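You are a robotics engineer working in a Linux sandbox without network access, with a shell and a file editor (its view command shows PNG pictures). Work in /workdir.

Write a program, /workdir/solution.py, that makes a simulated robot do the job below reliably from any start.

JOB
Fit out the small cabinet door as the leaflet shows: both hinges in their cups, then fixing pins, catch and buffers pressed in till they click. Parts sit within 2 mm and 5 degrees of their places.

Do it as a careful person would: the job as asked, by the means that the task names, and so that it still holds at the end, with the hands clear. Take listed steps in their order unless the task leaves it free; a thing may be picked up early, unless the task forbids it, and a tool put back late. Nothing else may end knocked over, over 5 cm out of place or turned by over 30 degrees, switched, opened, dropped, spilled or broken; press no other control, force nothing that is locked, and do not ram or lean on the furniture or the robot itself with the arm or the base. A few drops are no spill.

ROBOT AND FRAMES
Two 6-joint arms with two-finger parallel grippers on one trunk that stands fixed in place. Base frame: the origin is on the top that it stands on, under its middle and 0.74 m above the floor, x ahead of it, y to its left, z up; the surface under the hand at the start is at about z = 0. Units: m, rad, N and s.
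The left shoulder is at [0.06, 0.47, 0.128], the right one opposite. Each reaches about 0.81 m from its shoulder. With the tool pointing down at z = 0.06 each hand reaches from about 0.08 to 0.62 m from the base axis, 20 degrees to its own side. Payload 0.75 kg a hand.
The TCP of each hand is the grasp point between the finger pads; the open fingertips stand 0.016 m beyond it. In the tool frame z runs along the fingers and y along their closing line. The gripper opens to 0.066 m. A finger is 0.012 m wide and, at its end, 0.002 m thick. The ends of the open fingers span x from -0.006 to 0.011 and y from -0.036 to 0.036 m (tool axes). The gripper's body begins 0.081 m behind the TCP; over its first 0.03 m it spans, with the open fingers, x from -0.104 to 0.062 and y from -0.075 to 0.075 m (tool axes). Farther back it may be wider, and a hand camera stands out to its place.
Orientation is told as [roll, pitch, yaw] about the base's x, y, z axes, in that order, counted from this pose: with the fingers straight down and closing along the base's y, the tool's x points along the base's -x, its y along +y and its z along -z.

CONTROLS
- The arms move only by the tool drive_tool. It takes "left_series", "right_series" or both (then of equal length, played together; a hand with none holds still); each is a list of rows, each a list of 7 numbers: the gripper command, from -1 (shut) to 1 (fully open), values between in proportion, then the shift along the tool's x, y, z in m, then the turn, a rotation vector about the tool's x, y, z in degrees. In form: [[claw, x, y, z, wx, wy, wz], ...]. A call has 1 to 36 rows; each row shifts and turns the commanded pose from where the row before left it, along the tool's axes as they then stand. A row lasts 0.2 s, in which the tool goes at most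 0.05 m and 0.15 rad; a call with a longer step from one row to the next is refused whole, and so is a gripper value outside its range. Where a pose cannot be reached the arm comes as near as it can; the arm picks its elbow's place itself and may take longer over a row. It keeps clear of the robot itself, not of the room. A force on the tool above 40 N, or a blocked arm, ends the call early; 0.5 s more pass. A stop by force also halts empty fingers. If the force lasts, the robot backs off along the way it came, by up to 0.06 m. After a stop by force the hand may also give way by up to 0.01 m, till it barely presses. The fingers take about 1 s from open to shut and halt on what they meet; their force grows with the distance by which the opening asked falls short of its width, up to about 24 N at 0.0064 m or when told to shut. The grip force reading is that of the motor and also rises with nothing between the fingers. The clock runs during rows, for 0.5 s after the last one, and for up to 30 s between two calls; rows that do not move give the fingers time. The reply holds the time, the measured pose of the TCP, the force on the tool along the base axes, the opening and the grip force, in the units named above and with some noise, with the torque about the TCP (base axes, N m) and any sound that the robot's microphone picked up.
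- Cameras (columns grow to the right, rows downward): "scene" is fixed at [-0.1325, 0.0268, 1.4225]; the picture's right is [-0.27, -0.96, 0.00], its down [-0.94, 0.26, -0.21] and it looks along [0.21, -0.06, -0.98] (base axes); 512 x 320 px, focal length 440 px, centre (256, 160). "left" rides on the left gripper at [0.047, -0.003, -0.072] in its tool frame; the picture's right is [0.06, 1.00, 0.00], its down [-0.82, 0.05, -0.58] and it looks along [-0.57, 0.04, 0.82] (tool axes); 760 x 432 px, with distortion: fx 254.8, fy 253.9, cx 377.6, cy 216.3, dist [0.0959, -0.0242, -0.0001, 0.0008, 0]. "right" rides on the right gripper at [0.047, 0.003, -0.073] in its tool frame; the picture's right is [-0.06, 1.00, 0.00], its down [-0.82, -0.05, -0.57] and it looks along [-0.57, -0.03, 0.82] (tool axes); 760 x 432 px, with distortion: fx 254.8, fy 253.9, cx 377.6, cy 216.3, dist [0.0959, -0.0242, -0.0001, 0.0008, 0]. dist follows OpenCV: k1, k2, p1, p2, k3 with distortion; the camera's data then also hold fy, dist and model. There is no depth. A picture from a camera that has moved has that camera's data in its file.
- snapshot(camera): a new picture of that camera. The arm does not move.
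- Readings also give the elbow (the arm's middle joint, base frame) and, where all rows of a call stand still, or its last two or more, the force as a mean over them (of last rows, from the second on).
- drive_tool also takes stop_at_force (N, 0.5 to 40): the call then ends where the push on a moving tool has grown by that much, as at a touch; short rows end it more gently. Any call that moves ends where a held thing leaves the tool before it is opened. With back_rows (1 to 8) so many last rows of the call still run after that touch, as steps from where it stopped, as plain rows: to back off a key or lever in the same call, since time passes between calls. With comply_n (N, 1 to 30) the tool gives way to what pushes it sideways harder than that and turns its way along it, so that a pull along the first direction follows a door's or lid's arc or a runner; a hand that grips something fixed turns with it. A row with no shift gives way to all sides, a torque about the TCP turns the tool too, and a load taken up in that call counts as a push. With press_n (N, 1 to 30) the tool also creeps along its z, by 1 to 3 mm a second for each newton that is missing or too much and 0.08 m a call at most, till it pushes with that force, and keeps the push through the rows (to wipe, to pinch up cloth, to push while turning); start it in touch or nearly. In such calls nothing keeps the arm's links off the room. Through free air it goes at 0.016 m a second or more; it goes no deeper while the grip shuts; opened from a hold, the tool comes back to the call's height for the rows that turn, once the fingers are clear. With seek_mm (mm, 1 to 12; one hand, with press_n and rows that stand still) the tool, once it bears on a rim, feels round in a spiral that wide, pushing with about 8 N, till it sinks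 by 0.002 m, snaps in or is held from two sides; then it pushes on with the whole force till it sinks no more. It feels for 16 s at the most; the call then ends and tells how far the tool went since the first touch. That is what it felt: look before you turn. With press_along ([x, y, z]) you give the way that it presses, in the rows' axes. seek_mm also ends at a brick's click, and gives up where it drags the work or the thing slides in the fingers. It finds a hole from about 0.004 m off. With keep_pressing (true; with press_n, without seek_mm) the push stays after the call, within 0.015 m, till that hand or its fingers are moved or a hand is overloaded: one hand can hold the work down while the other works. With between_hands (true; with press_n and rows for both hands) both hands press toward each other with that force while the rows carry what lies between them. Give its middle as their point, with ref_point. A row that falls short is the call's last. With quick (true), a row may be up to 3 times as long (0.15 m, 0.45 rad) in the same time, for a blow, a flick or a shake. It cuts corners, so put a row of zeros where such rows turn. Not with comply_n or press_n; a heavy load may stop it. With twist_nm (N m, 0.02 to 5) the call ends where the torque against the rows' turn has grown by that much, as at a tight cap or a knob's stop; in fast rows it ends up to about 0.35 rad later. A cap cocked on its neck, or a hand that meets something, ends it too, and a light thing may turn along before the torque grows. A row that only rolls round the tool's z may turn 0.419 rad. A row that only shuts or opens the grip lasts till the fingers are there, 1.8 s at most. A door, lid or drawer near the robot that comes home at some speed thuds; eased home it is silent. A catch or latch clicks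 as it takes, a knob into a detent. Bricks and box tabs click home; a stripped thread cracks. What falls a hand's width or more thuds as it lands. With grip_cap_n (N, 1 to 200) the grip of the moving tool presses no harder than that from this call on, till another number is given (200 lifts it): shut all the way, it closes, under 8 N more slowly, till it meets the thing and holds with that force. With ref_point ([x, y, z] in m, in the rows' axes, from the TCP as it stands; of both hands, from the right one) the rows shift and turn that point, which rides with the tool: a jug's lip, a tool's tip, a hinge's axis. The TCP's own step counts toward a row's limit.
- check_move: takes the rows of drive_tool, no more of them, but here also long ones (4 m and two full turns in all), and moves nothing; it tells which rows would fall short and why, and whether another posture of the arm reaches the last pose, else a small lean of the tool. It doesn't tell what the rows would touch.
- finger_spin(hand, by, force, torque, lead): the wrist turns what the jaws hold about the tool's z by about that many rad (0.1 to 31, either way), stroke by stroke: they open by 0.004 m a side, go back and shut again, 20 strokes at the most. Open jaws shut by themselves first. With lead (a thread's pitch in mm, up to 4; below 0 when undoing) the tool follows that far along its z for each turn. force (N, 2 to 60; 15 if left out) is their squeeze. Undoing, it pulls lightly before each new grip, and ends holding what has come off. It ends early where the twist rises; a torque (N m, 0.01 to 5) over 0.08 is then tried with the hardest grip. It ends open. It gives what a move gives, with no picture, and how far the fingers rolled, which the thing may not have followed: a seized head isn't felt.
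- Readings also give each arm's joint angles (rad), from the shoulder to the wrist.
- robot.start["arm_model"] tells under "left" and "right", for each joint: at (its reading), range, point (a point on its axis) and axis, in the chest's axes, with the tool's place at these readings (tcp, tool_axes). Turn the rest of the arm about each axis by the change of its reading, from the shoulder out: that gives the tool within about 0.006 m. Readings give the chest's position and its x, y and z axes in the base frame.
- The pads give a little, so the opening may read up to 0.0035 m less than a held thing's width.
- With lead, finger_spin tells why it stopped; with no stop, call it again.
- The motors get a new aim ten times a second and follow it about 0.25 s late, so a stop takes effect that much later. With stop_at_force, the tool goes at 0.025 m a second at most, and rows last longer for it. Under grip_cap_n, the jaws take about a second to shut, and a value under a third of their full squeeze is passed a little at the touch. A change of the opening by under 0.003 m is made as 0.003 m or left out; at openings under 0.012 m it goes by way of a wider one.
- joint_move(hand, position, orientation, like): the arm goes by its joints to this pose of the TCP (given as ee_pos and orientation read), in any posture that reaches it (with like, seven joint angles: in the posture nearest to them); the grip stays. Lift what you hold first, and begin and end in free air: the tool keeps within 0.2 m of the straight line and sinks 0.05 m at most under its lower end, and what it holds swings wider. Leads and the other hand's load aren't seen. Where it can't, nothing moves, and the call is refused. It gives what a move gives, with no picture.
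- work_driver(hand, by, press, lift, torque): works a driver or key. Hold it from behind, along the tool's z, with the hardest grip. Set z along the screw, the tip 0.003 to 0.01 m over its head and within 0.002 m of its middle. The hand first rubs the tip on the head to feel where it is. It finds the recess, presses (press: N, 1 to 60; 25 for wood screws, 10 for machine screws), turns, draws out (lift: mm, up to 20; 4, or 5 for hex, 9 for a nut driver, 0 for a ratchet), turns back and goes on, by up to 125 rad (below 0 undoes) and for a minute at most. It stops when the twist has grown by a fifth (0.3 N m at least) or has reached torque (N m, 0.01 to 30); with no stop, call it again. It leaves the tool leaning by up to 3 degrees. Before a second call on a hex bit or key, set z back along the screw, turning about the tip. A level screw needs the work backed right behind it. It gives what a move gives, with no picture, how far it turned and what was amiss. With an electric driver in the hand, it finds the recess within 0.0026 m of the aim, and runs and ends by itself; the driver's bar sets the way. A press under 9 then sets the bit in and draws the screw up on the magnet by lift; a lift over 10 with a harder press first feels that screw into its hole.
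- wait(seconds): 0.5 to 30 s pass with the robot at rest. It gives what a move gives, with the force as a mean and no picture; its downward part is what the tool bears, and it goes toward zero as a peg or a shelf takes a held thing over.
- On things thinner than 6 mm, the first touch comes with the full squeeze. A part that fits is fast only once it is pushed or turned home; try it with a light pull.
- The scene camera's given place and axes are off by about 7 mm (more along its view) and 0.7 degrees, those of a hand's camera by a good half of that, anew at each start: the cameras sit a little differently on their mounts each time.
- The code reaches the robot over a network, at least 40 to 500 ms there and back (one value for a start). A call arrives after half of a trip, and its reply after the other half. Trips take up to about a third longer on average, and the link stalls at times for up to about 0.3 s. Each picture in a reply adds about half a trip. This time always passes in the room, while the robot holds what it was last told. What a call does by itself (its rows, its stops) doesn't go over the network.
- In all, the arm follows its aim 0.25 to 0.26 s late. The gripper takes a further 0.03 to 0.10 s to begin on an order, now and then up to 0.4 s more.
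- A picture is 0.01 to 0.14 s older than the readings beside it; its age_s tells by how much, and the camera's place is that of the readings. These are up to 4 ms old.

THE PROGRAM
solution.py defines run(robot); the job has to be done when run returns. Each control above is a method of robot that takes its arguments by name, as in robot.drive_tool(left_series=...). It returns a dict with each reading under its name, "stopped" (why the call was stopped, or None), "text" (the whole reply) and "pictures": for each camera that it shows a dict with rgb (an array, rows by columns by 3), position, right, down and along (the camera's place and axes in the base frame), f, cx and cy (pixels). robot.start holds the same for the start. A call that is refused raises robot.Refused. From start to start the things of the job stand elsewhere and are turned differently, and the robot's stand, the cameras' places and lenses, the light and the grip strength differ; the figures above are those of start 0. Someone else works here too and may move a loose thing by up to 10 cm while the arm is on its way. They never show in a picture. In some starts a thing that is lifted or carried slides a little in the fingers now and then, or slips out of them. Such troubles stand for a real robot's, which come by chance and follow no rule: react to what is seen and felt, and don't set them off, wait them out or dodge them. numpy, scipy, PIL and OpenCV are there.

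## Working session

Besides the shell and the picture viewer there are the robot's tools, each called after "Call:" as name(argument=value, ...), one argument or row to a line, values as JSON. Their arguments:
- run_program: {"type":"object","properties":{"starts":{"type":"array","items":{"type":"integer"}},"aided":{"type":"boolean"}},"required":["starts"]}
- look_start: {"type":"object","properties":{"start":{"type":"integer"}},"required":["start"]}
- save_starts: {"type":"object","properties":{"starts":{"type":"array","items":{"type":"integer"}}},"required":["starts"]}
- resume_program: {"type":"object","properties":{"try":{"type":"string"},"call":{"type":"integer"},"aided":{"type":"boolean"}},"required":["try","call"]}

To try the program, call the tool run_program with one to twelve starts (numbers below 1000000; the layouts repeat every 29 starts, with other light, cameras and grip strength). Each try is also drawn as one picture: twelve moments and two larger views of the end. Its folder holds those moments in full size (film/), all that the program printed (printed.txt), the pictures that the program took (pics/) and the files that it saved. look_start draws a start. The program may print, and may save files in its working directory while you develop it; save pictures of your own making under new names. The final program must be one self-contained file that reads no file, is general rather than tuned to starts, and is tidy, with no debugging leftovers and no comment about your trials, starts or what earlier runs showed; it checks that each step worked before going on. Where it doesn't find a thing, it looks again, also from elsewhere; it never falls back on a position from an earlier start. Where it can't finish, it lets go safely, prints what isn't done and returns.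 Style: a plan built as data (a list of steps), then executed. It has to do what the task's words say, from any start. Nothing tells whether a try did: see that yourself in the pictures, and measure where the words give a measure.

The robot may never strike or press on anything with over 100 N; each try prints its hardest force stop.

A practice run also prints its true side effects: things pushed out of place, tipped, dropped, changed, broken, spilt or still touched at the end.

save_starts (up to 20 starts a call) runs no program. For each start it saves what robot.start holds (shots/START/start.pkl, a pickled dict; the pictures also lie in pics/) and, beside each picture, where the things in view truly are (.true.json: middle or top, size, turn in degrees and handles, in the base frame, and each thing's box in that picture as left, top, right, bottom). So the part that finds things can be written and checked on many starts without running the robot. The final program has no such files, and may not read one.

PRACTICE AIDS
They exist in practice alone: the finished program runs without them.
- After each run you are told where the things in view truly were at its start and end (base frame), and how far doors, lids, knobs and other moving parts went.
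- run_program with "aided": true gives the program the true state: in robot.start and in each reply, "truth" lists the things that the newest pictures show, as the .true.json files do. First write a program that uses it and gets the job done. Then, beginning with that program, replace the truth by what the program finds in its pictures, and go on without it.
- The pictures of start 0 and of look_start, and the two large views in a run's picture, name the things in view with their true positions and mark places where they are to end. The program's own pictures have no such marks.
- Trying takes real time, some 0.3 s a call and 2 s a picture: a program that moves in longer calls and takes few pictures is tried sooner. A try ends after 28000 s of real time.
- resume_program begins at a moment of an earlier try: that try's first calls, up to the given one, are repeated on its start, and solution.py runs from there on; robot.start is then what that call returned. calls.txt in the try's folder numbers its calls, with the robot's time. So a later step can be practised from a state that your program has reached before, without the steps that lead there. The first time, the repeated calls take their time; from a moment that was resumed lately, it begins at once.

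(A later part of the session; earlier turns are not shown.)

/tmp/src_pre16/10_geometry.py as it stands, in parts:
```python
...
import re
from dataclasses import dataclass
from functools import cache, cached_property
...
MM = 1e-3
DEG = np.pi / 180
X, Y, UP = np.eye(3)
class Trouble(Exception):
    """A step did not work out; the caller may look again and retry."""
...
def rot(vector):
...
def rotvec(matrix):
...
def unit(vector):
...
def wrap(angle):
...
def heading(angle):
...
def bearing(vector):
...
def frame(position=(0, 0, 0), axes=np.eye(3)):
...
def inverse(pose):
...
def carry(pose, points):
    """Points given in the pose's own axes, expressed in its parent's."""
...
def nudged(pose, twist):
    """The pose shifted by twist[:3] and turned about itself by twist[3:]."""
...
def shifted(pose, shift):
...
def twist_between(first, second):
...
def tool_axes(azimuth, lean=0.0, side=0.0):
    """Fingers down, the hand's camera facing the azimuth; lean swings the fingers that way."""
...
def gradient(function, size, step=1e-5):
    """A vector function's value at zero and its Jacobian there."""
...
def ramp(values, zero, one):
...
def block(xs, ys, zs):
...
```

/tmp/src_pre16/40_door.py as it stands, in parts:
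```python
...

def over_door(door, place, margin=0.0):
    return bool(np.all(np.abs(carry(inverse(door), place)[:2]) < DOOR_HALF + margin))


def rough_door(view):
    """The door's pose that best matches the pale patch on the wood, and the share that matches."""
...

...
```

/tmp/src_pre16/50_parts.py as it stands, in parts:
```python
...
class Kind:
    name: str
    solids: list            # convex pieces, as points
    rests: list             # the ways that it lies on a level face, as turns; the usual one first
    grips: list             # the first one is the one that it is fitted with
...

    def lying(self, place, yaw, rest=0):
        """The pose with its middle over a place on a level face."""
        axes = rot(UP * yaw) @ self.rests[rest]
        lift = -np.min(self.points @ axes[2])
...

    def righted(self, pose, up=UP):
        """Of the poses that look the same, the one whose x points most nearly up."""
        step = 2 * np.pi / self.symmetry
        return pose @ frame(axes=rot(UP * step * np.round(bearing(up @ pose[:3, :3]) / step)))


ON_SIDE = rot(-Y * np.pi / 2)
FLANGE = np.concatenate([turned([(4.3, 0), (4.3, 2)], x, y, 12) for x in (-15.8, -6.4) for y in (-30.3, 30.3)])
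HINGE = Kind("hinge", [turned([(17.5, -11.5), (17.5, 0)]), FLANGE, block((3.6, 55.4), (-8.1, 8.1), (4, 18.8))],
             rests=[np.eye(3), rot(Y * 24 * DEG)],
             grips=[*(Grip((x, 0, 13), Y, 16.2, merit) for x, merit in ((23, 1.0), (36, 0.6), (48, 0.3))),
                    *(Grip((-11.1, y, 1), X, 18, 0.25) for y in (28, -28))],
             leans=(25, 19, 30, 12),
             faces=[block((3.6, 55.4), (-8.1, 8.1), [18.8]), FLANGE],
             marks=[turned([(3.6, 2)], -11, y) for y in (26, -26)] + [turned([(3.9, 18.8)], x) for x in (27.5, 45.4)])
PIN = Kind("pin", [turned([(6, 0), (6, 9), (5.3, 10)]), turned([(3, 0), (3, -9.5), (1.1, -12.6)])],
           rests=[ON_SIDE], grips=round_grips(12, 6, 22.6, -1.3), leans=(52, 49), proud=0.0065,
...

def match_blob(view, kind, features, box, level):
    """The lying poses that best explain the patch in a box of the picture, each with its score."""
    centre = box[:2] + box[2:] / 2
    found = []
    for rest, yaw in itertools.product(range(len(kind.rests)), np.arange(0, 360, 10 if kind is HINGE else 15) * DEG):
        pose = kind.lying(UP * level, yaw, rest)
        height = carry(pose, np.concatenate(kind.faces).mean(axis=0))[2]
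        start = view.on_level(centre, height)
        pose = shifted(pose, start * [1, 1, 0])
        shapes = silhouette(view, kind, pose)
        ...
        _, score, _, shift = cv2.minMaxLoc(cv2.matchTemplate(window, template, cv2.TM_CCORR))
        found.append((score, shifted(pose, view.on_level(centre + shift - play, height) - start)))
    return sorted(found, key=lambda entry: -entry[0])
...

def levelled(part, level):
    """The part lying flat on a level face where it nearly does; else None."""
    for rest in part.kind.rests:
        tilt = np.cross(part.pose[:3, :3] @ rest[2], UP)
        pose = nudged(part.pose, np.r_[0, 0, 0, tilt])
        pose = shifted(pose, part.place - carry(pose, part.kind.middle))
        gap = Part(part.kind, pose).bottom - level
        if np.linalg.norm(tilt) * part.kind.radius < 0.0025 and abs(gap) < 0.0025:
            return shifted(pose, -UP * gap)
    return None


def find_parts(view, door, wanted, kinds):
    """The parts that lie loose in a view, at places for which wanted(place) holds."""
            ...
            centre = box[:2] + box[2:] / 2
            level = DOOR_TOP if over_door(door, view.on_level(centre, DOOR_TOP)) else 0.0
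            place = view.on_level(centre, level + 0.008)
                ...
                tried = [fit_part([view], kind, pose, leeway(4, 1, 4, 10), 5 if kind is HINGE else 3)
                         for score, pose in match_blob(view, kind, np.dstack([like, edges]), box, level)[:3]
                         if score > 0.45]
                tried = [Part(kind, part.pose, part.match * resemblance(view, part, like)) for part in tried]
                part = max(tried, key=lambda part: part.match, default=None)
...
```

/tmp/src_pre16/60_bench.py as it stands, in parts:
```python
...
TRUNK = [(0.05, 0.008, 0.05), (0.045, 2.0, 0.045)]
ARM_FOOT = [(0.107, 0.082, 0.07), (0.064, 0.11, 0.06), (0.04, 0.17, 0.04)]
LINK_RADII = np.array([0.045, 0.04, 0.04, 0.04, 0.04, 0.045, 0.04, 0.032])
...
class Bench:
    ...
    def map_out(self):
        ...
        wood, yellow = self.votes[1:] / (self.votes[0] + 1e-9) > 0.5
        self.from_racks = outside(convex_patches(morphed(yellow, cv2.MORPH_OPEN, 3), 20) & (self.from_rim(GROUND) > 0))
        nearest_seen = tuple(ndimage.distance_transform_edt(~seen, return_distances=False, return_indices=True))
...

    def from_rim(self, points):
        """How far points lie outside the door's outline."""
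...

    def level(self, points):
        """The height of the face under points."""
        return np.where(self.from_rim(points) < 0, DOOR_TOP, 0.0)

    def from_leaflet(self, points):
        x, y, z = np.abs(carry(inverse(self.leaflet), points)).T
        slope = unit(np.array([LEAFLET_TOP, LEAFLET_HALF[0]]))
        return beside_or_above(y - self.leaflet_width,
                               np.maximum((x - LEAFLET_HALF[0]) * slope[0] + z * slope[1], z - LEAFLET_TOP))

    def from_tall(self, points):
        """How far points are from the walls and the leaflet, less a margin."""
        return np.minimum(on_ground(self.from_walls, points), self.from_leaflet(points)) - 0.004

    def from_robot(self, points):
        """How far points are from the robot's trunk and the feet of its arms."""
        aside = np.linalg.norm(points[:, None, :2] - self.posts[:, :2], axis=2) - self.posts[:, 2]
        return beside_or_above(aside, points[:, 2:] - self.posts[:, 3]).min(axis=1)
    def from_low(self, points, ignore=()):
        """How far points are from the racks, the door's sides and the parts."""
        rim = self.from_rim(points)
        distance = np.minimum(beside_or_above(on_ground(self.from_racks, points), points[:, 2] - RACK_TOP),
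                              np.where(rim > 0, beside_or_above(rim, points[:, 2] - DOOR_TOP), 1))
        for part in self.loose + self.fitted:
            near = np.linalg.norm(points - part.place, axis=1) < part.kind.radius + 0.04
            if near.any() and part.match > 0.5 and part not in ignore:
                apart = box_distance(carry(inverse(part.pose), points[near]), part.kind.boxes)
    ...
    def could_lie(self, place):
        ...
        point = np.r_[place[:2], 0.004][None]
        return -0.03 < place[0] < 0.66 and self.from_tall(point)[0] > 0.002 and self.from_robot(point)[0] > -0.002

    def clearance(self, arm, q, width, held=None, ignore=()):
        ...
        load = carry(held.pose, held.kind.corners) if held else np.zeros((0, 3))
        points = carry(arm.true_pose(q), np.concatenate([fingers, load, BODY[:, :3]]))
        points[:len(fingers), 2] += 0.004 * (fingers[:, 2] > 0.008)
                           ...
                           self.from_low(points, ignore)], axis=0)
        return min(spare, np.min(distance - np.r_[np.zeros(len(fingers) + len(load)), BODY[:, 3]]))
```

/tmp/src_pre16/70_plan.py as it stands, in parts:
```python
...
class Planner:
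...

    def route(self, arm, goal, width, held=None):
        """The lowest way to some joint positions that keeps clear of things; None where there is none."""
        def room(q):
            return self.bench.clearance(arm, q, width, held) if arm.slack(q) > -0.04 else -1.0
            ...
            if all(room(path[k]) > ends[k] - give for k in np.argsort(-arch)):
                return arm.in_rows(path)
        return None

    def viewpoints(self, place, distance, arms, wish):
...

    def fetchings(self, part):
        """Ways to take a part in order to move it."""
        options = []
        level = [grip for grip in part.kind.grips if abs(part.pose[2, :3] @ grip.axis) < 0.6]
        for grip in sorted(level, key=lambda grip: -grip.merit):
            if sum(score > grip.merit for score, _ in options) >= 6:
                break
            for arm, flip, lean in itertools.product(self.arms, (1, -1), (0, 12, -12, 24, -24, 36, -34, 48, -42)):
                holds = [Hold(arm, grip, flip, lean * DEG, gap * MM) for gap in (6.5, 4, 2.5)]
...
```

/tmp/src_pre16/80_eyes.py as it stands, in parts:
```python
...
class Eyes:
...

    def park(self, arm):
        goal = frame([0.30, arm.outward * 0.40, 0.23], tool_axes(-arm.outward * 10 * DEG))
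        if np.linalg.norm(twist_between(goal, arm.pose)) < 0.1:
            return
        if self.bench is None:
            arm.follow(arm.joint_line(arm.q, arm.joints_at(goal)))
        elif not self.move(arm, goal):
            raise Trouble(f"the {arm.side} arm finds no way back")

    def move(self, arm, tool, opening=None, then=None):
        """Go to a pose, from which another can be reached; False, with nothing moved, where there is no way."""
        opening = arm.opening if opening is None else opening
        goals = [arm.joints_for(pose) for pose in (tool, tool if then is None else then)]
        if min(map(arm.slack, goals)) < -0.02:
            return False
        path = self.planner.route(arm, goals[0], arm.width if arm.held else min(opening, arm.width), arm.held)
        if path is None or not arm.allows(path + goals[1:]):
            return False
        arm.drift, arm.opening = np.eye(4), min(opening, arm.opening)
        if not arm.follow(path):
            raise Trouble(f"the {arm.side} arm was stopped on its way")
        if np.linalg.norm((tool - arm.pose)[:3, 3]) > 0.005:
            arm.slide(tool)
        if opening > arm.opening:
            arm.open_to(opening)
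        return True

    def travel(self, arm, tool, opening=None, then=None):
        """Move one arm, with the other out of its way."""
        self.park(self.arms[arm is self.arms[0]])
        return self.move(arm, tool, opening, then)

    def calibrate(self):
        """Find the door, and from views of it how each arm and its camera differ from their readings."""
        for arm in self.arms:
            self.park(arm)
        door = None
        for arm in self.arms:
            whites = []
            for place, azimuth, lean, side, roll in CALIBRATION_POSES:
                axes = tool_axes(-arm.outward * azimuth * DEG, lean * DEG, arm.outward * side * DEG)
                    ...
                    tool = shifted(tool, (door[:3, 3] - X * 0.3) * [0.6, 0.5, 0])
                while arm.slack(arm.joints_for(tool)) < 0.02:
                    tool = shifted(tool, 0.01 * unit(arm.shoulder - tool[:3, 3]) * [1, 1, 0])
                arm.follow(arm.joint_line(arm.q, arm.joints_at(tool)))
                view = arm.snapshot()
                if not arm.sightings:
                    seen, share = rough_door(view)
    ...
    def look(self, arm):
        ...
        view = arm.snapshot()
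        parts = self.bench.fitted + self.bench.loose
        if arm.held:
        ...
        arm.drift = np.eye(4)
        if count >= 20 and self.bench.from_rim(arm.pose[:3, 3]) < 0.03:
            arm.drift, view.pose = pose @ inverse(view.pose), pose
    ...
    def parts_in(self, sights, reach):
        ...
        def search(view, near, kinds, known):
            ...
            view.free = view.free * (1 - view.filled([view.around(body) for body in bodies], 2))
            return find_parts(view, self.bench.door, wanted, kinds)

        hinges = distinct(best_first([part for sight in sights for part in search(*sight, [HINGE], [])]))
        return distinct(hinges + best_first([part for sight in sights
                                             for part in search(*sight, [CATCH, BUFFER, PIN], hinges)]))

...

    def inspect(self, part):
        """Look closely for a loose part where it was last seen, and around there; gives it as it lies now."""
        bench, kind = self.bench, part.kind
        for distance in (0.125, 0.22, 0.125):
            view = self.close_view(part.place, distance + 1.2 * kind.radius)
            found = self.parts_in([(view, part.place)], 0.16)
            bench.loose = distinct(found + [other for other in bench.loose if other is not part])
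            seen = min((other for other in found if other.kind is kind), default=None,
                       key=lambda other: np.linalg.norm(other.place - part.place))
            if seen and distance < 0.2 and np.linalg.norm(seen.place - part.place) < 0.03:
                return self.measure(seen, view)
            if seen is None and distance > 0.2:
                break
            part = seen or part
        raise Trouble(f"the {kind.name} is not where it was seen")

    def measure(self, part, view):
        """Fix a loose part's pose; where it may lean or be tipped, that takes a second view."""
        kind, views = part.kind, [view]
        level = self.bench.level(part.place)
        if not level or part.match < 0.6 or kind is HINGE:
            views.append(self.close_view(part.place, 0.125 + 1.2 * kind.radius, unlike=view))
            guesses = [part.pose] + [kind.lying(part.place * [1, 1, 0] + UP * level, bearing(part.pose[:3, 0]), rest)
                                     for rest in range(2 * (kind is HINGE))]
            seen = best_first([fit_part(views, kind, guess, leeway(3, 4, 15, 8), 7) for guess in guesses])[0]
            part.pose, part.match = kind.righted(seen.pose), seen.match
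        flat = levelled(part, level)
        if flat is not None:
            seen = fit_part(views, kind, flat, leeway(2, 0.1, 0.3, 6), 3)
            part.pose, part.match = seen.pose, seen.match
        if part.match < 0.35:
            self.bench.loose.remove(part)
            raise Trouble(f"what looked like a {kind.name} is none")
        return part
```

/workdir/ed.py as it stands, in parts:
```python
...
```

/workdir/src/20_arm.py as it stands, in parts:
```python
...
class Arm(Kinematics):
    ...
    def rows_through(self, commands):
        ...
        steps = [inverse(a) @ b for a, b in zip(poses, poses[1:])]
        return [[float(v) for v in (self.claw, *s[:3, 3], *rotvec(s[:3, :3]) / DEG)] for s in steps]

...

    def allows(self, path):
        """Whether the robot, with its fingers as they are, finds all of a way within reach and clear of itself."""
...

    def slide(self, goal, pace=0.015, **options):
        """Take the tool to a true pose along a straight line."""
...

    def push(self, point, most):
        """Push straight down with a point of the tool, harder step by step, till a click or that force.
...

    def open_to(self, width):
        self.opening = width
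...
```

```bash
cd /workdir && python3 - <<'E'
import sys; sys.path.insert(0,'/workdir')
from L import *
Lg=[e for e in load('015_start18') if not e[0].startswith('note')]
ims=[]
for i in (762,770):
    n,kw,o=Lg[i]; p=list(o['pictures'].values())[0]['rgb']
    if p.ndim!=3: p=cv2.imdecode(p,1)
    ims.append(p[...,::-1])
    print([(t['name'],np.round(t.get('middle',t.get('top')),4).tolist(),t.get('turn')) for t in o['truth'] if 'buffer' in t['name']])
cv2.imwrite('v/m.png',np.hstack(ims))
E
sed -n '/^ 7[0-4][0-9] /p' runs/015_start18/trace.txt | grep -v "settle\|lower\|look \|moved" | cut -c1-200 | tail -32
```

```text
 712   1080    measure(buffer@[299.7 -387.0 7.6] m0.96 yaw-143 zx[1.0, 0.0, 0.05], )
 715   1083    measure -> buffer@[299.6 -387.2 7.5] m0.90 yaw-142 zx[1.0, -0.0, 0.0] 
 715   1083   inspect -> buffer@[299.6 -387.2 7.5] m0.90 yaw-142 zx[1.0, -0.0, 0.0] 
 715   1083   fitting_holds(buffer@[299.6 -387.2 7.5] m0.90 yaw-142 zx[1.0, -0.0, 0.0], [239.9 153.4 18.0] az180 t0) -> <4:<2:0.8545 hold(left (0, 0, 5.5) w15 f1 l52 g6.5)>> 0.1s
 715   1083   stage(buffer@[299.6 -387.2 7.5] m0.90 yaw-142 zx[1.0, -0.0, 0.0], <4:<2:0.8545 hold(left (0, 0, 5.5) w15 f1 l52 g6.5)>>)
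 715   1083    spots(buffer@[299.6 -387.2 7.5] m0.90 yaw-142 zx[1.0, -0.0, 0.0], <4:<2:0.8545 hold(left (0, 0, 5.5) w15 f1 l52 g6.5)>>) -> <216:<2:1.1196 [317.1 22.6 25.5] az75 t90>> 0.5s
 715   1083    fetchings(buffer@[299.6 -387.2 7.5] m0.90 yaw-142 zx[1.0, -0.0, 0.0]) -> <14:<2:0.9054 hold(right (0, 0, 5.5) w15 f1 l0 g6.5)>> 0.1s
 715   1083    pick(buffer@[299.6 -387.2 7.5] m0.90 yaw-142 zx[1.0, -0.0, 0.0], <14:hold(right (0, 0, 5.5) w15 f1 l0 g6.5)>)
 725   1100    pick -> right[300.5 -386.1 47.8] w13.5 F[-0.5, -0.2, -3.2] 
 725   1100    lay_down(right[300.5 -386.1 47.8] w13.5 F[-0.5, -0.2, -3.2], <216:<2:1.1196 [317.1 22.6 25.5] az75 t90>>)
 729   1111     look_in_hand(right[314.9 22.4 56.1] w13.5 F[-3.6, -6.2, -1.4]) -> 0.4740 right[314.9 22.2 56.0] w13.5 F[-3.6, -6.2, -1.4]
 734   1118     let_go(right[318.8 23.0 37.6] w13.5 F[-0.5, -0.4, -1.9]) -> buffer@[319.0 23.8 28.0] m1.00 yaw-255 zx[1.0, -0.01, -0.02] right[318.9 24.2 67.7] w22.6 F[-0.1, 0.2, -2.6]
 734   1118    lay_down -> buffer@[319.0 23.8 28.0] m1.00 yaw-255 zx[1.0, -0.01, -0.02] right[318.9 24.2 67.7] w22.6 F[-0.1, 0.2, -2.6]
 734   1118   stage -> buffer@[319.0 23.8 28.0] m1.00 yaw-255 zx[1.0, -0.01, -0.02] 
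 734   1118   inspect(buffer@[319.0 23.8 28.0] m1.00 yaw-255 zx[1.0, -0.01, -0.02])
 738   1124    found buffer@[311.1 28.8 25.1] m0.43 yaw43 zx[1.0, -0.01, 0.02]
 738   1124    measure(buffer@[311.1 28.8 25.1] m0.43 yaw43 zx[1.0, -0.01, 0.02], )
 742   1138    !! measure what looked like a buffer is none
 742   1138   !! inspect what looked like a buffer is none
 742   1138  !! fit what looked like a buffer is none
 742   1138  recover()
 743   1140  fit(buffer 1)
 743   1140   inspect(buffer@[358.9 -326.8 7.6] m0.82 yaw65 zx[1.0, -0.0, 0.01])
 746   1144    found buffer@[359.2 -326.5 7.5] m0.94 yaw65 zx[1.0, 0.01, 0.02]
 746   1144    measure(buffer@[359.2 -326.5 7.5] m0.94 yaw65 zx[1.0, 0.01, 0.02], )
 749   1147    measure -> buffer@[359.1 -326.4 7.5] m0.92 yaw65 zx[1.0, 0.0, 0.0] 
 749   1147   inspect -> buffer@[359.1 -326.4 7.5] m0.92 yaw65 zx[1.0, 0.0, 0.0] 
 749   1147   fitting_holds(buffer@[359.1 -326.4 7.5] m0.92 yaw65 zx[1.0, 0.0, 0.0], [239.9 153.4 18.0] az180 t0) -> <4:<2:0.8545 hold(left (0, 0, 5.5) w15 f1 l52 g6.5)>> 0.1s
 749   1147   stage(buffer@[359.1 -326.4 7.5] m0.92 yaw65 zx[1.0, 0.0, 0.0], <4:<2:0.8545 hold(left (0, 0, 5.5) w15 f1 l52 g6.5)>>)
 749   1147    spots(buffer@[359.1 -326.4 7.5] m0.92 yaw65 zx[1.0, 0.0, 0.0], <4:<2:0.8545 hold(left (0, 0, 5.5) w15 f1 l52 g6.5)>>) -> <216:<2:1.1196 [317.1 22.6 25.5] az75 t90>> 0.9s
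 749   1147    fetchings(buffer@[359.1 -326.4 7.5] m0.92 yaw65 zx[1.0, 0.0, 0.0]) -> <62:<2:0.0806 hold(right (0, 0, -9.5) w8 f1 l-12 g4.0)>> 3.0s
 749   1147    pick(buffer@[359.1 -326.4 7.5] m0.92 yaw65 zx[1.0, 0.0, 0.0], <60:hold(right (0, 0, -9.5) w8 f1 l-12 g4.0)>)Traceback (most recent call last):
  File "<stdin>", line 9, in <module>
    return _wrapfunc(a, 'round', decimals=decimals, out=out)
    return _wrapit(obj, method, *args, **kwds)
    result = getattr(arr, method)(*args, **kwds)
TypeError: unsupported operand type(s) for *: 'NoneType' and 'float'
```

View /workdir/v/m.png

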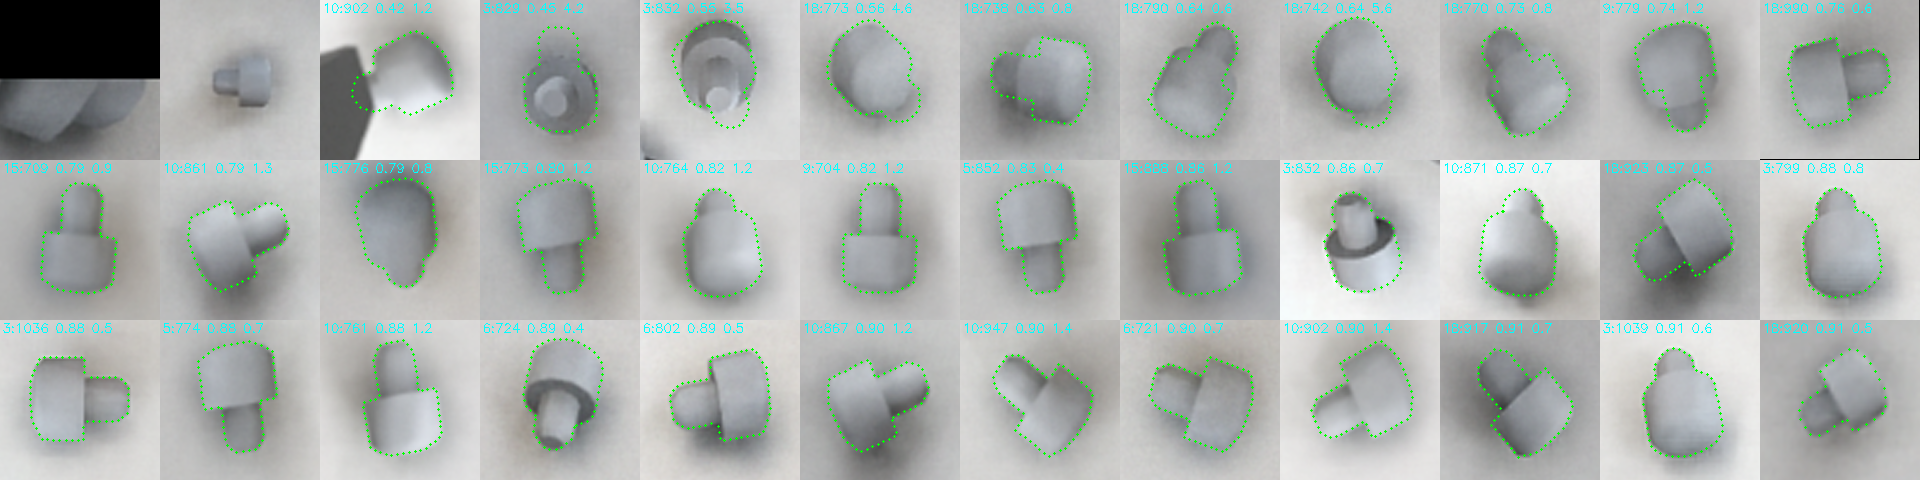

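```bash
cd /workdir && cat > e_tmp.py <<'E'
from ed import *
# ---------------- arm
f='20_arm.py'
sub(f,"return [[float(v) for v in (self.claw, *s[:3, 3], *rotvec(s[:3, :3]) / DEG)] for s in steps]",
      "return [np.r_[self.claw, step[:3, 3], rotvec(step[:3, :3]) / DEG].round(7).tolist() for step in steps]")
between(f,"    def push(self","    def open_to",'''    def slope_at(self, point):
        """How a point of the tool shifts and turns with each joint."""
        tip = self.pose @ frame(point)
        return gradient(lambda d: twist_between(tip, self.drift @ self.true_pose(self.q + d) @ frame(point)), 6)[1]

    def push(self, point, most):
        """Push straight down with a point of the tool, harder step by step, till a click or that force.

        Each joint is commanded ahead by what it yields, so the point does not wander. Gives where it got to.
        """
        start, clicks = carry(self.pose, point), self.clicks
        command = self.command_for(self.q, self.play)
        for _ in range(22):
            moved, slope = carry(self.pose, point) - start, self.slope_at(point)
            change = np.linalg.solve(slope, np.r_[-0.6 * moved[:2], np.zeros(4)]) - 3.0 * GIVE * slope[2]
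            done = self.drive(np.linspace(command, command + change, 3))
            command = command + change
            if not done or self.clicks > clicks or self.force[2] > most or moved[2] < -0.016:
                break
        reached, self.play = carry(self.pose, point), np.zeros(6)
        if done:
            self.drive(np.linspace(command, self.command_for(self.q, 0), 4))
        return reached

    def ease_off(self):
        """Take back a downward push without lifting the tool."""
        for _ in range(2):
            if self.force[2] > 3.5:
                self.drive(np.linspace(self.q, self.q + (self.force[2] - 2) * GIVE * self.slope_at(np.zeros(3))[2], 3))
                self.play = np.clip(self.play, -0.8, 0.8)

''')
# ---------------- door
f='40_door.py'
between(f,"def over_door(","def rough_door",'''def from_rim(door, points):
    """How far points lie outside the door's outline."""
    return np.max(np.abs(carry(inverse(door), points)[..., :2]) - DOOR_HALF, axis=-1)


''')
# ---------------- parts
f='50_parts.py'
sub(f,"level = DOOR_TOP if over_door(door, view.on_level(centre, DOOR_TOP)) else 0.0","level = DOOR_TOP * (from_rim(door, view.on_level(centre, DOOR_TOP)) < 0)")
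sub(f,"""    name: str
    solids""","""    name: str
    count: int              # how many the leaflet lists
    solids""")
between(f,"    def righted(","FLANGE =",'''    def righted(self, pose, up=UP):
        """Of the poses that look the same, the one whose x points most nearly up."""
        step = 2 * np.pi / self.symmetry
        return pose @ frame(axes=rot(UP * step * np.round(bearing(up @ pose[:3, :3]) / step)))

    def tipped(self, pose):
        """By how much a pose is turned about its y from the usual way to lie."""
        return wrap(bearing(pose[2, [2, 0]]) - bearing(self.rests[0][2, [2, 0]]))


def lying_over(*degrees):
    return [rot(-Y * angle * DEG) for angle in degrees]


''')
sub(f,'''HINGE = Kind("hinge", [turned([(17.5, -11.5), (17.5, 0)]), FLANGE, block((3.6, 55.4), (-8.1, 8.1), (4, 18.8))],
             rests=[np.eye(3), rot(Y * 24 * DEG)],''','''HINGE = Kind("hinge", 2, [turned([(17.5, -11.5), (17.5, 0)]), FLANGE, block((3.6, 55.4), (-8.1, 8.1), (4, 18.8))],
             rests=lying_over(0, -24),''')
between(f,'PIN = Kind(','KINDS =','''PIN = Kind("pin", 4, [turned([(6, 0), (6, 9), (5.3, 10)]), turned([(3, 0), (3, -9.5), (1.1, -12.6)])],
           rests=lying_over(90, 72, 180), grips=round_grips(12, 6, 22.6, -1.3), leans=(52, 49), proud=0.0065,
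           symmetry=360, colour="black", tone=(0, 0.32))
BUFFER = Kind("buffer", 2, [turned([(7.5, 0), (7.5, 8.6), (4, 10.5)]), turned([(4, 0), (4, -7), (2.5, -9)])],
              rests=lying_over(90, 64, 180), grips=round_grips(15, 8, 19.5, 0.75), leans=(52, 49), proud=0.0025,
              symmetry=360, tone=(0.36, 0.85))
CATCH_CASE = [block((-8, 8), (-23, 23), (0, 12.4)),
              *(turned([(2.5, 0), (2.5, -7), (0.8, -10)], 0, y) for y in (16, -16))]
CATCH = Kind("catch", 1, [*CATCH_CASE, block((-5, 5), (-14, 14), (12.4, 13.6))], rests=lying_over(90, 54, 180),
             grips=[Grip((0, 0, 7), Y, 46), Grip((0, 0, 6.8), UP, 13.6), Grip((0, 0, 6.2), X, 16),
                    Grip((0, 0, 1), Y, 46, 0.4), Grip((0, 0, 12), Y, 46, 0.4),
                    *(Grip((0, y, 1.8), UP, 23.6, 0.3) for y in (16, -16))],
             leans=(52, 49), proud=0.003, symmetry=2, faces=CATCH_CASE, colour="red")
''')
E
python3 e_tmp.py; cat an27.py; cat L.py | head -60
```

```text
"""detector on the close views of parts on the door"""
from an26 import *
import copy
def search(e,kinds):
    v=mk(e); kw=e['kw']
    bodies=[b for k,p in kw['fitted'] for b in S.Part(KIND(S,k),p).bodies]
    v.free=v.free*(1-v.filled([v.around(b) for b in bodies],2))
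    return v,S.distinct(S.best_first(S.find_parts(v,kw['door'],lambda p:np.all(np.abs(S.carry(S.inverse(kw['door']),p)[:2])<S.DOOR_HALF) and S.unit(p-v.pose[:3,3])[2]<-0.55,kinds)))
if __name__=='__main__':
    kind=sys.argv[1]; ims=[]; res=[]; ph=[]
    for e in D:
        if 'survey' in e['kw']['tag'] or np.abs(S.carry(S.inverse(e['kw']['door']),e['kw']['pose'][:3,3])[1])>0.2: continue
        T=ondoor(e,kind)
        if not T and len(sys.argv)<3: continue
        v,F=search(e,[S.CATCH,S.BUFFER,S.PIN] if kind!='hinge' else [S.HINGE])
        for f in F:
            if not any(np.linalg.norm(t[1]-f.place)<(0.008 if t[0]!='hinge' else 0.05) and t[0] in(f.kind.name,'hinge') for t in e['T']): ph.append(f"{e['run']}:{e['n']} {f.kind.name} {f.match:.2f}")
        for t in T:
            c=v.project(t[1])
            if not S.sample(v.free,c[None],0)[0] or S.unit(t[1]-v.pose[:3,3])[2]>-0.6: continue
            f=min((f for f in F if f.kind.name==kind),key=lambda f:np.linalg.norm(f.place-t[1]),default=None)
            ok=f and np.linalg.norm(f.place-t[1])<0.008
            res.append((f.match,np.linalg.norm(f.place-t[1])*1000) if ok else (0,9))
            ims.append((res[-1][0],draw(v,f,S,size=160,txt=f"{e['run']}:{e['n']} {f.match:.2f} {res[-1][1]:.1f}") if ok else crop(bgr(v),c,32,2.5)))
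    r=np.array(res); print(len(r),'missed',(r[:,0]==0).sum(),'match',np.percentile(r[:,0],[10,25,50]),'off>2mm',((r[:,1]>2)&(r[:,0]>0)).sum(),'phantoms',ph)
    mont([i for _,i in sorted(ims,key=lambda e:e[0])][:36],'v/m.png',12)
import pickle,glob,cv2,numpy as np,runpy,types,os
np.set_printoptions(precision=2,suppress=True,linewidth=200)
from mont import mont
def lib():
    src=''.join(open(f).read() for f in sorted(glob.glob('/workdir/src/*.py')))
    import sys,linecache
    m=types.ModuleType('_lib'); sys.modules['_lib']=m; linecache.cache['_lib.py']=(len(src),None,src.splitlines(True),'_lib.py')
    exec(compile(src,'_lib.py','exec'),m.__dict__); return m
def load(run):
    f=open(sorted(glob.glob(f'/workdir/runs/{run}/log.pkl'))[-1],'rb');L=[]
    while True:
        try:L.append(pickle.load(f))
        except Exception:break
    return L
def pic(p): return dict(p,rgb=cv2.imdecode(p['rgb'],1))
def views(L,S):
    out=[]
    for n,kw,o in L:
        if n=='snapshot': last=(o['pictures'][kw['camera']],o.get('truth'))
        if n=='note:view':
            v=S.View(pic(last[0]),kw['pose'],kw['q'],kw['mount'],kw['width']);v.tag=kw['tag'];v.side=kw['side'];v.truth=last[1];v.n=o['n'];v.kw=kw;out.append(v)
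    return out
def bgr(v): return np.ascontiguousarray(np.clip(v.rgb,0,255).astype(np.uint8)[:,:,::-1])
RUNS9=[0,2,3,5,6,7,9,10,11,13,15,18]
def door_of(L): return [kw['door'] for n,kw,o in L if n=='note:sight'][0]
def all_truth(L):
    seen={}
    for n,kw,o in L:
        for t in o.get('truth') or []: seen[(t['name'],tuple(t['centre']))]=t
    return list(seen.values())
def to_world(L,S):
    d=[t for t in all_truth(L) if t['name']=='small cabinet door'][0]
    return door_of(L)@S.inverse(S.frame([*d['centre'][:2],0.018]))
def crop(im,c,h,s):
    M=np.array([[s,0,s*(h-c[0])],[0,s,s*(h-c[1])]],float)
    return cv2.warpAffine(im,M,(int(2*h*s),int(2*h*s)),flags=cv2.INTER_CUBIC)
def whiten(L,V,S):
    door=door_of(L); g=np.array([[x,y,0] for x in np.linspace(-.07,.05,7) for y in np.linspace(-.1,.1,9)])
    for side in ('left','right'):
        w=[]
        for v in V:
            if v.side==side and v.tag=='cal':
                p=v.project(S.carry(door,g)); c=S.sample(v.rgb,p); w+=list(c[(p[:,1]<165)&(c.min(1)>100)&(c.max(1)<250)])
        w=np.array(w); w=np.median(w/w.mean(1,keepdims=True),0)
        for v in V:
            if v.side==side: v.rgb=(v.rgb/w).astype(np.float32)
    return V
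def data(r,S):
    out,door,T=pickle.load(open(f'/workdir/v/d{r}.pkl','rb')); V=[]
    for o in out:
        v=S.View(dict(rgb=cv2.imdecode(o['png'],1)/0.9,f=o['f'][0],fy=o['f'][1],cx=o['c'][0],cy=o['c'][1],dist=o['d']),o['pose'],None,o['mount'],o['width']); v.tag,v.side,v.truth=o['tag'],o['side'],o['truth']; V.append(v)
    return V,door,T
def kind_of(t,S): return {'pin-on hinge':S.HINGE,'fixing pin':S.PIN,'door buffer':S.BUFFER,'press-in catch':S.CATCH}.get(t['name'])
def draw(v,part,S,h=None,size=220,txt='',gamma=0.7):
    c=v.project(part.place); h=h or 1.25*part.kind.radius*255/max(0.03,(part.place-v.pose[:3,3])@v.pose[:3,2])+6; s=size/2/h
    im=crop((255*(bgr(v)/255.)**gamma).astype(np.uint8),c,h,s)
    for p in (v.project(S.carry(part.pose,S.outline(v,part.kind,part.pose)[0]))-c+h)*s: cv2.circle(im,(int(p[0]),int(p[1])),1,(0,255,0),-1)
    cv2.putText(im,txt,(2,12),0,0.42,(255,255,0)); return im
def tviews(L,S):
    """views of a traced run, by call number"""
```

```bash
cd /workdir && cat an25.py; python3 - <<'E'
import sys; sys.path.insert(0,'/workdir')
from L import *
import glob,collections
Lg=[e for e in load('015_start3') if not e[0].startswith('note')]
print(Lg[0][2]['truth'][:3])
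E
```

```text
"""collects the views without a held part, with the true middles in the program's frame"""
from L import *
S=lib(); out=[]
for run in sorted(glob.glob('runs/015_*')):
    run=run[5:]; L=load(run); TV=tviews(L,S)
    if not TV: continue
    d=[t for t in all_truth(L) if t['name']=='small cabinet door'][0]['centre']
    for n,((p,truth),kw) in TV.items():
        if kw['held'] or not any(t in kw['tag'] for t in('inspect','measure','survey','check')): continue
        W=kw['door']@S.inverse(S.frame([d[0],d[1],.018]))
        T=[(kind_of(t,S).name,S.carry(W,np.array(t['centre'])),t['tilt']) for t in truth or [] if kind_of(t,S)]
        out.append(dict(run=run[9:],n=n,p=p,kw=kw,T=T))
pickle.dump(out,open('v/views.pkl','wb')); print(len(out))
[{'name': 'pin-on hinge', 'centre': [0.28, 0.403, 0.015], 'size': [0.068, 0.075, 0.03], 'yaw': -176.0, 'tilt': 0, 'foot_top_z': [0.0, 0.031]}, {'name': 'pin-on hinge', 'centre': [0.064, 0.145, 0.015], 'size': [0.068, 0.075, 0.03], 'yaw': 39.0, 'tilt': 0, 'foot_top_z': [0.0, 0.031]}, {'name': 'fixing pin', 'centre': [0.095, -0.134, 0.006], 'size': [0.012, 0.012, 0.023], 'yaw': -109.0, 'tilt': 90, 'foot_top_z': [0.0, 0.012]}]
```

```bash
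cd /workdir && python3 - <<'E'
import pickle,collections,numpy as np
D=pickle.load(open('v/views.pkl','rb'))
c=collections.defaultdict(set)
for e in D:
    for k,p,t in e['T']: c[k,t].add((e['run'],round(p[0],2),round(p[1],2),round(p[2],3)))
for k in sorted(c): print(k,len(c[k]),sorted(c[k])[:3] if len(c[k])<8 else '')
E
grep -n "ON_SIDE\|over_door" src/*.py; cat an26.py | head -20
```

```text
('buffer', 0) 7 [('10', np.float64(0.24), np.float64(0.11), np.float64(0.019)), ('15', np.float64(0.24), np.float64(0.1), np.float64(0.019)), ('18', np.float64(0.24), np.float64(0.15), np.float64(0.019))]
('buffer', 63) 1 [('10', np.float64(0.26), np.float64(0.09), np.float64(0.025))]
('buffer', 64) 4 [('11', np.float64(0.28), np.float64(-0.45), np.float64(0.007)), ('18', np.float64(0.32), np.float64(0.03), np.float64(0.025)), ('18', np.float64(0.32), np.float64(0.04), np.float64(0.025))]
('buffer', 90) 38 
('buffer', 180) 1 [('3', np.float64(0.33), np.float64(0.0), np.float64(0.028))]
('catch', 0) 7 [('10', np.float64(0.25), np.float64(-0.02), np.float64(0.021)), ('15', np.float64(0.24), np.float64(-0.03), np.float64(0.021)), ('18', np.float64(0.25), np.float64(0.02), np.float64(0.021))]
('catch', 90) 18 
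('hinge', 0) 52 
('hinge', 1) 12 
('hinge', 2) 3 [('18', np.float64(0.43), np.float64(-0.07), np.float64(0.021)), ('5', np.float64(0.43), np.float64(-0.12), np.float64(0.021)), ('9', np.float64(0.38), np.float64(0.02), np.float64(0.021))]
('hinge', 3) 20 
('hinge', 7) 1 [('7', np.float64(0.28), np.float64(0.2), np.float64(0.016))]
('hinge', 8) 1 [('9', np.float64(0.14), np.float64(0.34), np.float64(0.015))]
('hinge', 24) 2 [('15', np.float64(0.22), np.float64(0.44), np.float64(0.013)), ('6', np.float64(0.26), np.float64(0.29), np.float64(0.013))]
('pin', 0) 23 
('pin', 1) 23 
('pin', 2) 13 
('pin', 3) 2 [('18', np.float64(0.4), np.float64(0.09), np.float64(0.019)), ('9', np.float64(0.35), np.float64(-0.13), np.float64(0.02))]
('pin', 90) 67 
from L import *
import sys
S=lib(); D=pickle.load(open('v/views.pkl','rb'))
def mk(e):
    kw=e['kw']; return S.View(pic(e['p']),kw['pose'],kw['q'],kw['mount'],kw['width'],kw['white'])
def ondoor(e,kind):
    return [t for t in e['T'] if t[0]==kind and np.all(np.abs(S.carry(S.inverse(e['kw']['door']),t[1])[:2])<[.06,.1])]
if __name__=='__main__':
    ims=[]
    sel=[e for e in D if ondoor(e,'buffer') and 'survey' not in e['kw']['tag']][::3][:12]
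    for e in sel:
        v=mk(e); c=v.project(ondoor(e,'buffer')[0][1]); l=np.log(v.light+15)
        g=lambda a:(cv2.Sobel(a,-1,1,0)+1j*cv2.Sobel(a,-1,0,1))/8
        sharp=np.abs(g(cv2.GaussianBlur(l,(0,0),0.7)-cv2.GaussianBlur(l,(0,0),2.5)))
        print(e['run'],e['n'],np.percentile(sharp[int(c[1])-40:int(c[1])+40,int(c[0])-40:int(c[0])+40],[50,75,99]).round(4)*1000,end='; ')
        ims+=[crop(bgr(v),c,40,3),crop(np.dstack([np.uint8(np.clip(sharp/0.02*255,0,255))]*3),c,40,3)]
    mont(ims,'v/m.png',8)
```

```bash
cd /workdir && cat > e_tmp.py <<'E'
from ed import *
f='50_parts.py'
sub(f,"lying_over(90, 72, 180)","lying_over(90, 180)")
between(f,"def match_blob(","        height = carry",'''def match_blob(view, kind, features, box, level):
    """The lying poses that best explain the patch in a box of the picture, each with its score."""
    centre = box[:2] + box[2:] / 2
    found = []
    for rest, yaw in itertools.product(kind.rests, range(0, 360, 10 if kind is HINGE else 15)):
        if abs(rest[2, 2]) > 0.99 and yaw * kind.symmetry >= 360:
            continue
        pose = kind.lying(UP * level, yaw * DEG, rest)
''')
sub(f,"found.append((score, shifted(pose,","found.append((score * kind.odds(pose), shifted(pose,")
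sub(f,'''    def lying(self, place, yaw, rest=0):
        """The pose with its middle over a place on a level face."""
        axes = rot(UP * yaw) @ self.rests[rest]''','''    def lying(self, place, yaw, rest=None):
        """The pose with its middle over a place on a level face."""
        axes = rot(UP * yaw) @ (self.rests[0] if rest is None else rest)''')
sub(f,'''def lying_over(''','''def lying_over(''')
sub(f,'''bearing(self.rests[0][2, [2, 0]]))

''','''bearing(self.rests[0][2, [2, 0]]))

    def odds(self, pose):
        """A factor that favours the usual way to lie over others that look about as good."""
        return 1 - 0.15 * ramp(abs(self.tipped(pose)), 8 * DEG, 60 * DEG)

''')
sub(f,"for score, pose in match_blob(view, kind, np.dstack([like, edges]), box, level)[:3]","for score, pose in match_blob(view, kind, np.dstack([like, edges]), box, level)[:4]")
sub(f,"tried = [Part(kind, part.pose, part.match * resemblance(view, part, like)) for part in tried]",
      "tried = [Part(kind, part.pose, part.match * kind.odds(part.pose) * resemblance(view, part, like))\n                         for part in tried]")
between(f,"def levelled(","def find_parts",'''def levelled(part, level):
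    """The part lying flat on a level face where it nearly does; else None."""
    tilt = np.cross(max((part.pose[:3, :3] @ rest[2] for rest in part.kind.rests), key=lambda up: up[2]), UP)
    pose = nudged(part.pose, np.r_[0, 0, 0, tilt])
    pose = shifted(pose, part.place - carry(pose, part.kind.middle))
    gap = Part(part.kind, pose).bottom - level
    if np.linalg.norm(tilt) * part.kind.radius < 0.0025 and -0.005 < gap < 0.0025:
        return shifted(pose, -UP * gap)
    return None


''')
E
python3 e_tmp.py; time python3 an27.py buffer all; cp v/m.png v/m1.png; time python3 an27.py pin; python3 an27.py catch; python3 an27.py hinge
```

```text
44 missed 2 match [0.79 0.81 0.87] off>2mm 1 phantoms []
37 missed 0 match [0.87 0.94 1.  ] off>2mm 0 phantoms []
7 missed 0 match [0.73 0.76 0.81] off>2mm 0 phantoms []
54 missed 0 match [0.64 0.7  0.75] off>2mm 10 phantoms []
real	1m23.668s
user	1m17.894s
sys	0m1.447s

real	0m22.065s
user	0m20.614s
sys	0m0.459s
```

```bash
cd /workdir && cat > e_tmp.py <<'E'
from ed import *
f='60_bench.py'
sub(f,"ARM_FOOT = [(0.107, 0.082, 0.07),","ARM_FOOT = [(0.109, 0.084, 0.07),")
between(f,"    def from_rim(self","    def from_leaflet",'''    def level(self, points):
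        """The height of the face under points."""
        return np.where(from_rim(self.door, points) < 0, DOOR_TOP, 0.0)

    def missing(self, kind):
        return kind.count - sum(part.kind is kind for part in self.fitted)

    def parts(self):
        """The fitted parts, and the loose ones that are to be believed: clear enough, and not too many."""
        believed = []
        for part in best_first(self.loose):
            spare = self.missing(part.kind) - sum(other.kind is part.kind for other in believed)
            if self.missing(part.kind) and part.match > (0.5 if spare > 0 else 0.75):
                believed.append(part)
        return self.fitted + believed

''')
sub(f,"self.from_rim(GROUND)","from_rim(self.door, GROUND)")
sub(f,"rim = self.from_rim(points)","rim = from_rim(self.door, points)")
sub(f,"for part in self.loose + self.fitted:","for part in self.parts():")
sub(f,"if near.any() and part.match > 0.5 and part not in ignore:","if near.any() and part not in ignore:")
sub(f,"self.from_robot(point)[0] > -0.002","self.from_robot(point)[0] > -0.012")
between(f,"        points = carry(arm.true_pose(q), np.concatenate([fingers","        return min(spare",'''        hand = np.concatenate([fingers, load, BODY[:, :3]])
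        points = carry(arm.true_pose(q), hand)
        points[:len(fingers), 2] += 0.004 * (fingers[:, 2] > 0.008)
        distance = np.min([points[:, 2] - self.level(points), self.from_tall(points), self.from_low(points, ignore),
                           self.from_robot(carry(tool, hand))], axis=0)
''')
f='70_plan.py'
between(f,"    def route(self","        def room",'''    def routes(self, arm, goal, width, held=None):
        """Ways to some joint positions that keep clear of things, the lowest first."""
''')
sub(f,'''                return arm.in_rows(path)
        return None
''','''                yield arm.in_rows(path)
''')
sub(f,"for score, _ in options) >= 6:","for score, _ in options) >= 14:")
between(f,"    def fetchings(self","            if sum(score",'''    def fetchings(self, part):
        """Ways to take a part in order to move it."""
        options, grips = [], part.kind.grips
        if part.kind.symmetry > 2 and abs(part.pose[2, 2]) > 0.95:
            grips = [replace(grips[0], axis=heading(angle * DEG)) for angle in range(0, 180, 15)]
        for grip in sorted((grip for grip in grips if abs(part.pose[2, :3] @ grip.axis) < 0.6),
                           key=lambda grip: -grip.merit):
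''')
sub('10_geometry.py',"from dataclasses import dataclass","from dataclasses import dataclass, replace")
f='20_arm.py'
between(f,"    def allows(self","    def slide(",'''    def objections(self, path):
        """Where the robot, with its fingers as they are, finds a way out of reach or too near to itself.

        Gives whether it does so anywhere, and whether at the way's end.
        """
        commands = self.commands_along(path)[0]
        rows = self.rows_through(commands[:-2:1 + len(commands) // 30] + commands[-2:])
        try:
            text = self.robot.check_move(**{self.side + "_series": rows})["text"]
        except self.robot.Refused:
            return True, False
        short = re.search(r"would fall short: row ([\\d, ]+)", text)
        return bool(short), bool(short) and int(short[1].split(",")[-1]) >= len(rows) - 1

''')
f='80_eyes.py'
between(f,"    def park(self","    def travel",'''    def park(self, arm):
        """Take an arm to its own side, high over the table; from a tight place it first edges out."""
        goal = frame([0.30, arm.outward * 0.40, 0.23], tool_axes(-arm.outward * 10 * DEG))
        for _ in range(4):
            if np.linalg.norm(twist_between(goal, arm.pose)) < 0.1:
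                return
            if self.bench is None:
                arm.follow(arm.joint_line(arm.q, arm.joints_at(goal)))
            elif self.move(arm, goal):
                return
            else:
                arm.slide(shifted(arm.pose, 0.025 * unit((goal - arm.pose)[:3, 3] + 0.2 * UP)))
        raise Trouble(f"the {arm.side} arm finds no way back")

    def move(self, arm, tool, opening=None, then=None):
        """Go to a pose, from which another can be reached; False where there is no such way."""
        opening = arm.opening if opening is None else opening
        goals = [arm.joints_for(pose) for pose in (tool, tool if then is None else then)]
        if min(map(arm.slack, goals)) < -0.02:
            return False
        width = arm.width if arm.held else min(opening, arm.width)
        for path in itertools.islice(self.planner.routes(arm, goals[0], width, arm.held), 0, 9, 3):
            if opening < arm.opening - 0.003:
                arm.open_to(opening)
            anywhere, at_end = arm.objections(path + goals[1:])
            if at_end:
                return False
            if not anywhere:
                break
        else:
            return False
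        arm.drift, arm.opening = np.eye(4), min(opening, arm.opening)
        arrived = arm.follow(path)
        off = np.linalg.norm((tool - arm.pose)[:3, 3])
        if not arrived and off > 0.015:
            raise Trouble(f"the {arm.side} arm was stopped on its way")
        if off > 0.005:
            arm.slide(tool)
        if opening > arm.opening:
            arm.open_to(opening)
            return then is None or not arm.objections(goals[1:])[0]
        return True

''')
between(f,"                while arm.slack(arm.joints_for(tool))","                view = arm.snapshot()\n                if not arm.sightings",'''                nearer = (arm.joints_for(shifted(tool, k * np.array([-3, 10 * arm.outward, 0]) * MM)) for k in range(12))
                goal = next((q for q in nearer if arm.slack(q) > 0.02), None)
                if goal is None:
                    continue
                arm.follow(arm.joint_line(arm.q, goal))
''')
sub(f,"parts = self.bench.fitted + self.bench.loose","parts = self.bench.parts()")
sub(f,"self.bench.from_rim(arm.pose[:3, 3])","from_rim(self.bench.door, arm.pose[:3, 3])")
sub(f,"return find_parts(view, self.bench.door, wanted, kinds)","return find_parts(view, self.bench.door, wanted, filter(self.bench.missing, kinds))")
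sub(f,'''        hinges = distinct(best_first([part for sight in sights for part in search(*sight, [HINGE], [])]))
''','''        hinges = distinct(best_first([part for sight in sights for part in search(*sight, [HINGE], [])]))
        hinges = hinges[:self.bench.missing(HINGE)]
''')
between(f,"    def inspect(self",None,'''    def inspect(self, part):
        """Look closely for a loose part where it was last seen, and around there; gives it as it lies now."""
        bench, kind = self.bench, part.kind
        for distance in (0.125, 0.22, 0.125):
            view = self.close_view(part.place, distance + 1.2 * kind.radius)
            found = self.parts_in([(view, part.place)], 0.16)
            unmoved = fit_part([view], kind, part.pose, leeway(1.5, 1, 3, 5), 6)
            if bench.level(part.place) and unmoved.match > 0.7:
                found = distinct(best_first([*found, replace(unmoved, match=0.9 * unmoved.match)]))
            bench.loose = distinct(found + [other for other in bench.loose if other is not part])
            seen = min((other for other in found if other.kind is kind), default=None,
                       key=lambda other: np.linalg.norm(other.place - part.place))
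            if seen and distance < 0.2 and np.linalg.norm(seen.place - part.place) < 0.03:
                return self.measure(seen, view)
            if seen is None and distance > 0.2:
                break
            part = seen or part
        raise Trouble(f"the {kind.name} is not where it was seen")

    def measure(self, part, view):
        """Fix a loose part's pose; where it may lean or be tipped, that takes a second view."""
        kind, views = part.kind, [view]
        level = self.bench.level(part.place)
        if not level or part.match < 0.75 or kind is HINGE:
            views.append(self.close_view(part.place, 0.125 + 1.2 * kind.radius, unlike=view))
            under, yaw = part.place * [1, 1, 0] + UP * level, bearing(part.pose[:3, 1]) - np.pi / 2
            turns = (0, np.pi) if part.match < 0.75 and kind is not HINGE else (0,)
            guesses = [part.pose] + [kind.lying(under, yaw + turn, rest) for rest in kind.rests for turn in turns]
            fits = [fit_part(views, kind, guess, leeway(3, 4, 15, 8), 7) for guess in guesses]
            seen = max(fits, key=lambda fit: fit.match * kind.odds(kind.righted(fit.pose)))
            part.pose, part.match = kind.righted(seen.pose), seen.match
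        flat = levelled(part, level)
        if flat is not None:
            seen = fit_part(views, kind, flat, leeway(2, 0.1, 0.3, 6), 3)
            part.pose, part.match = seen.pose, seen.match
        if part.match < 0.35:
            self.bench.loose.remove(part)
            raise Trouble(f"what looked like a {kind.name} is none")
        return part
''')
E
python3 e_tmp.py; grep -n "from_rim\|allows\|\.route(" src/*.py dev/trace.py
```

```text
src/40_door.py:34:def from_rim(door, points):
src/50_parts.py:300:            level = DOOR_TOP * (from_rim(door, view.on_level(centre, DOOR_TOP)) < 0)
src/60_bench.py:64:        self.from_racks = outside(convex_patches(morphed(yellow, cv2.MORPH_OPEN, 3), 20) & (from_rim(self.door, GROUND) > 0))
src/60_bench.py:87:        return np.where(from_rim(self.door, points) < 0, DOOR_TOP, 0.0)
src/60_bench.py:118:        rim = from_rim(self.door, points)
src/80_eyes.py:130:        if count >= 20 and from_rim(self.bench.door, arm.pose[:3, 3]) < 0.03:
```

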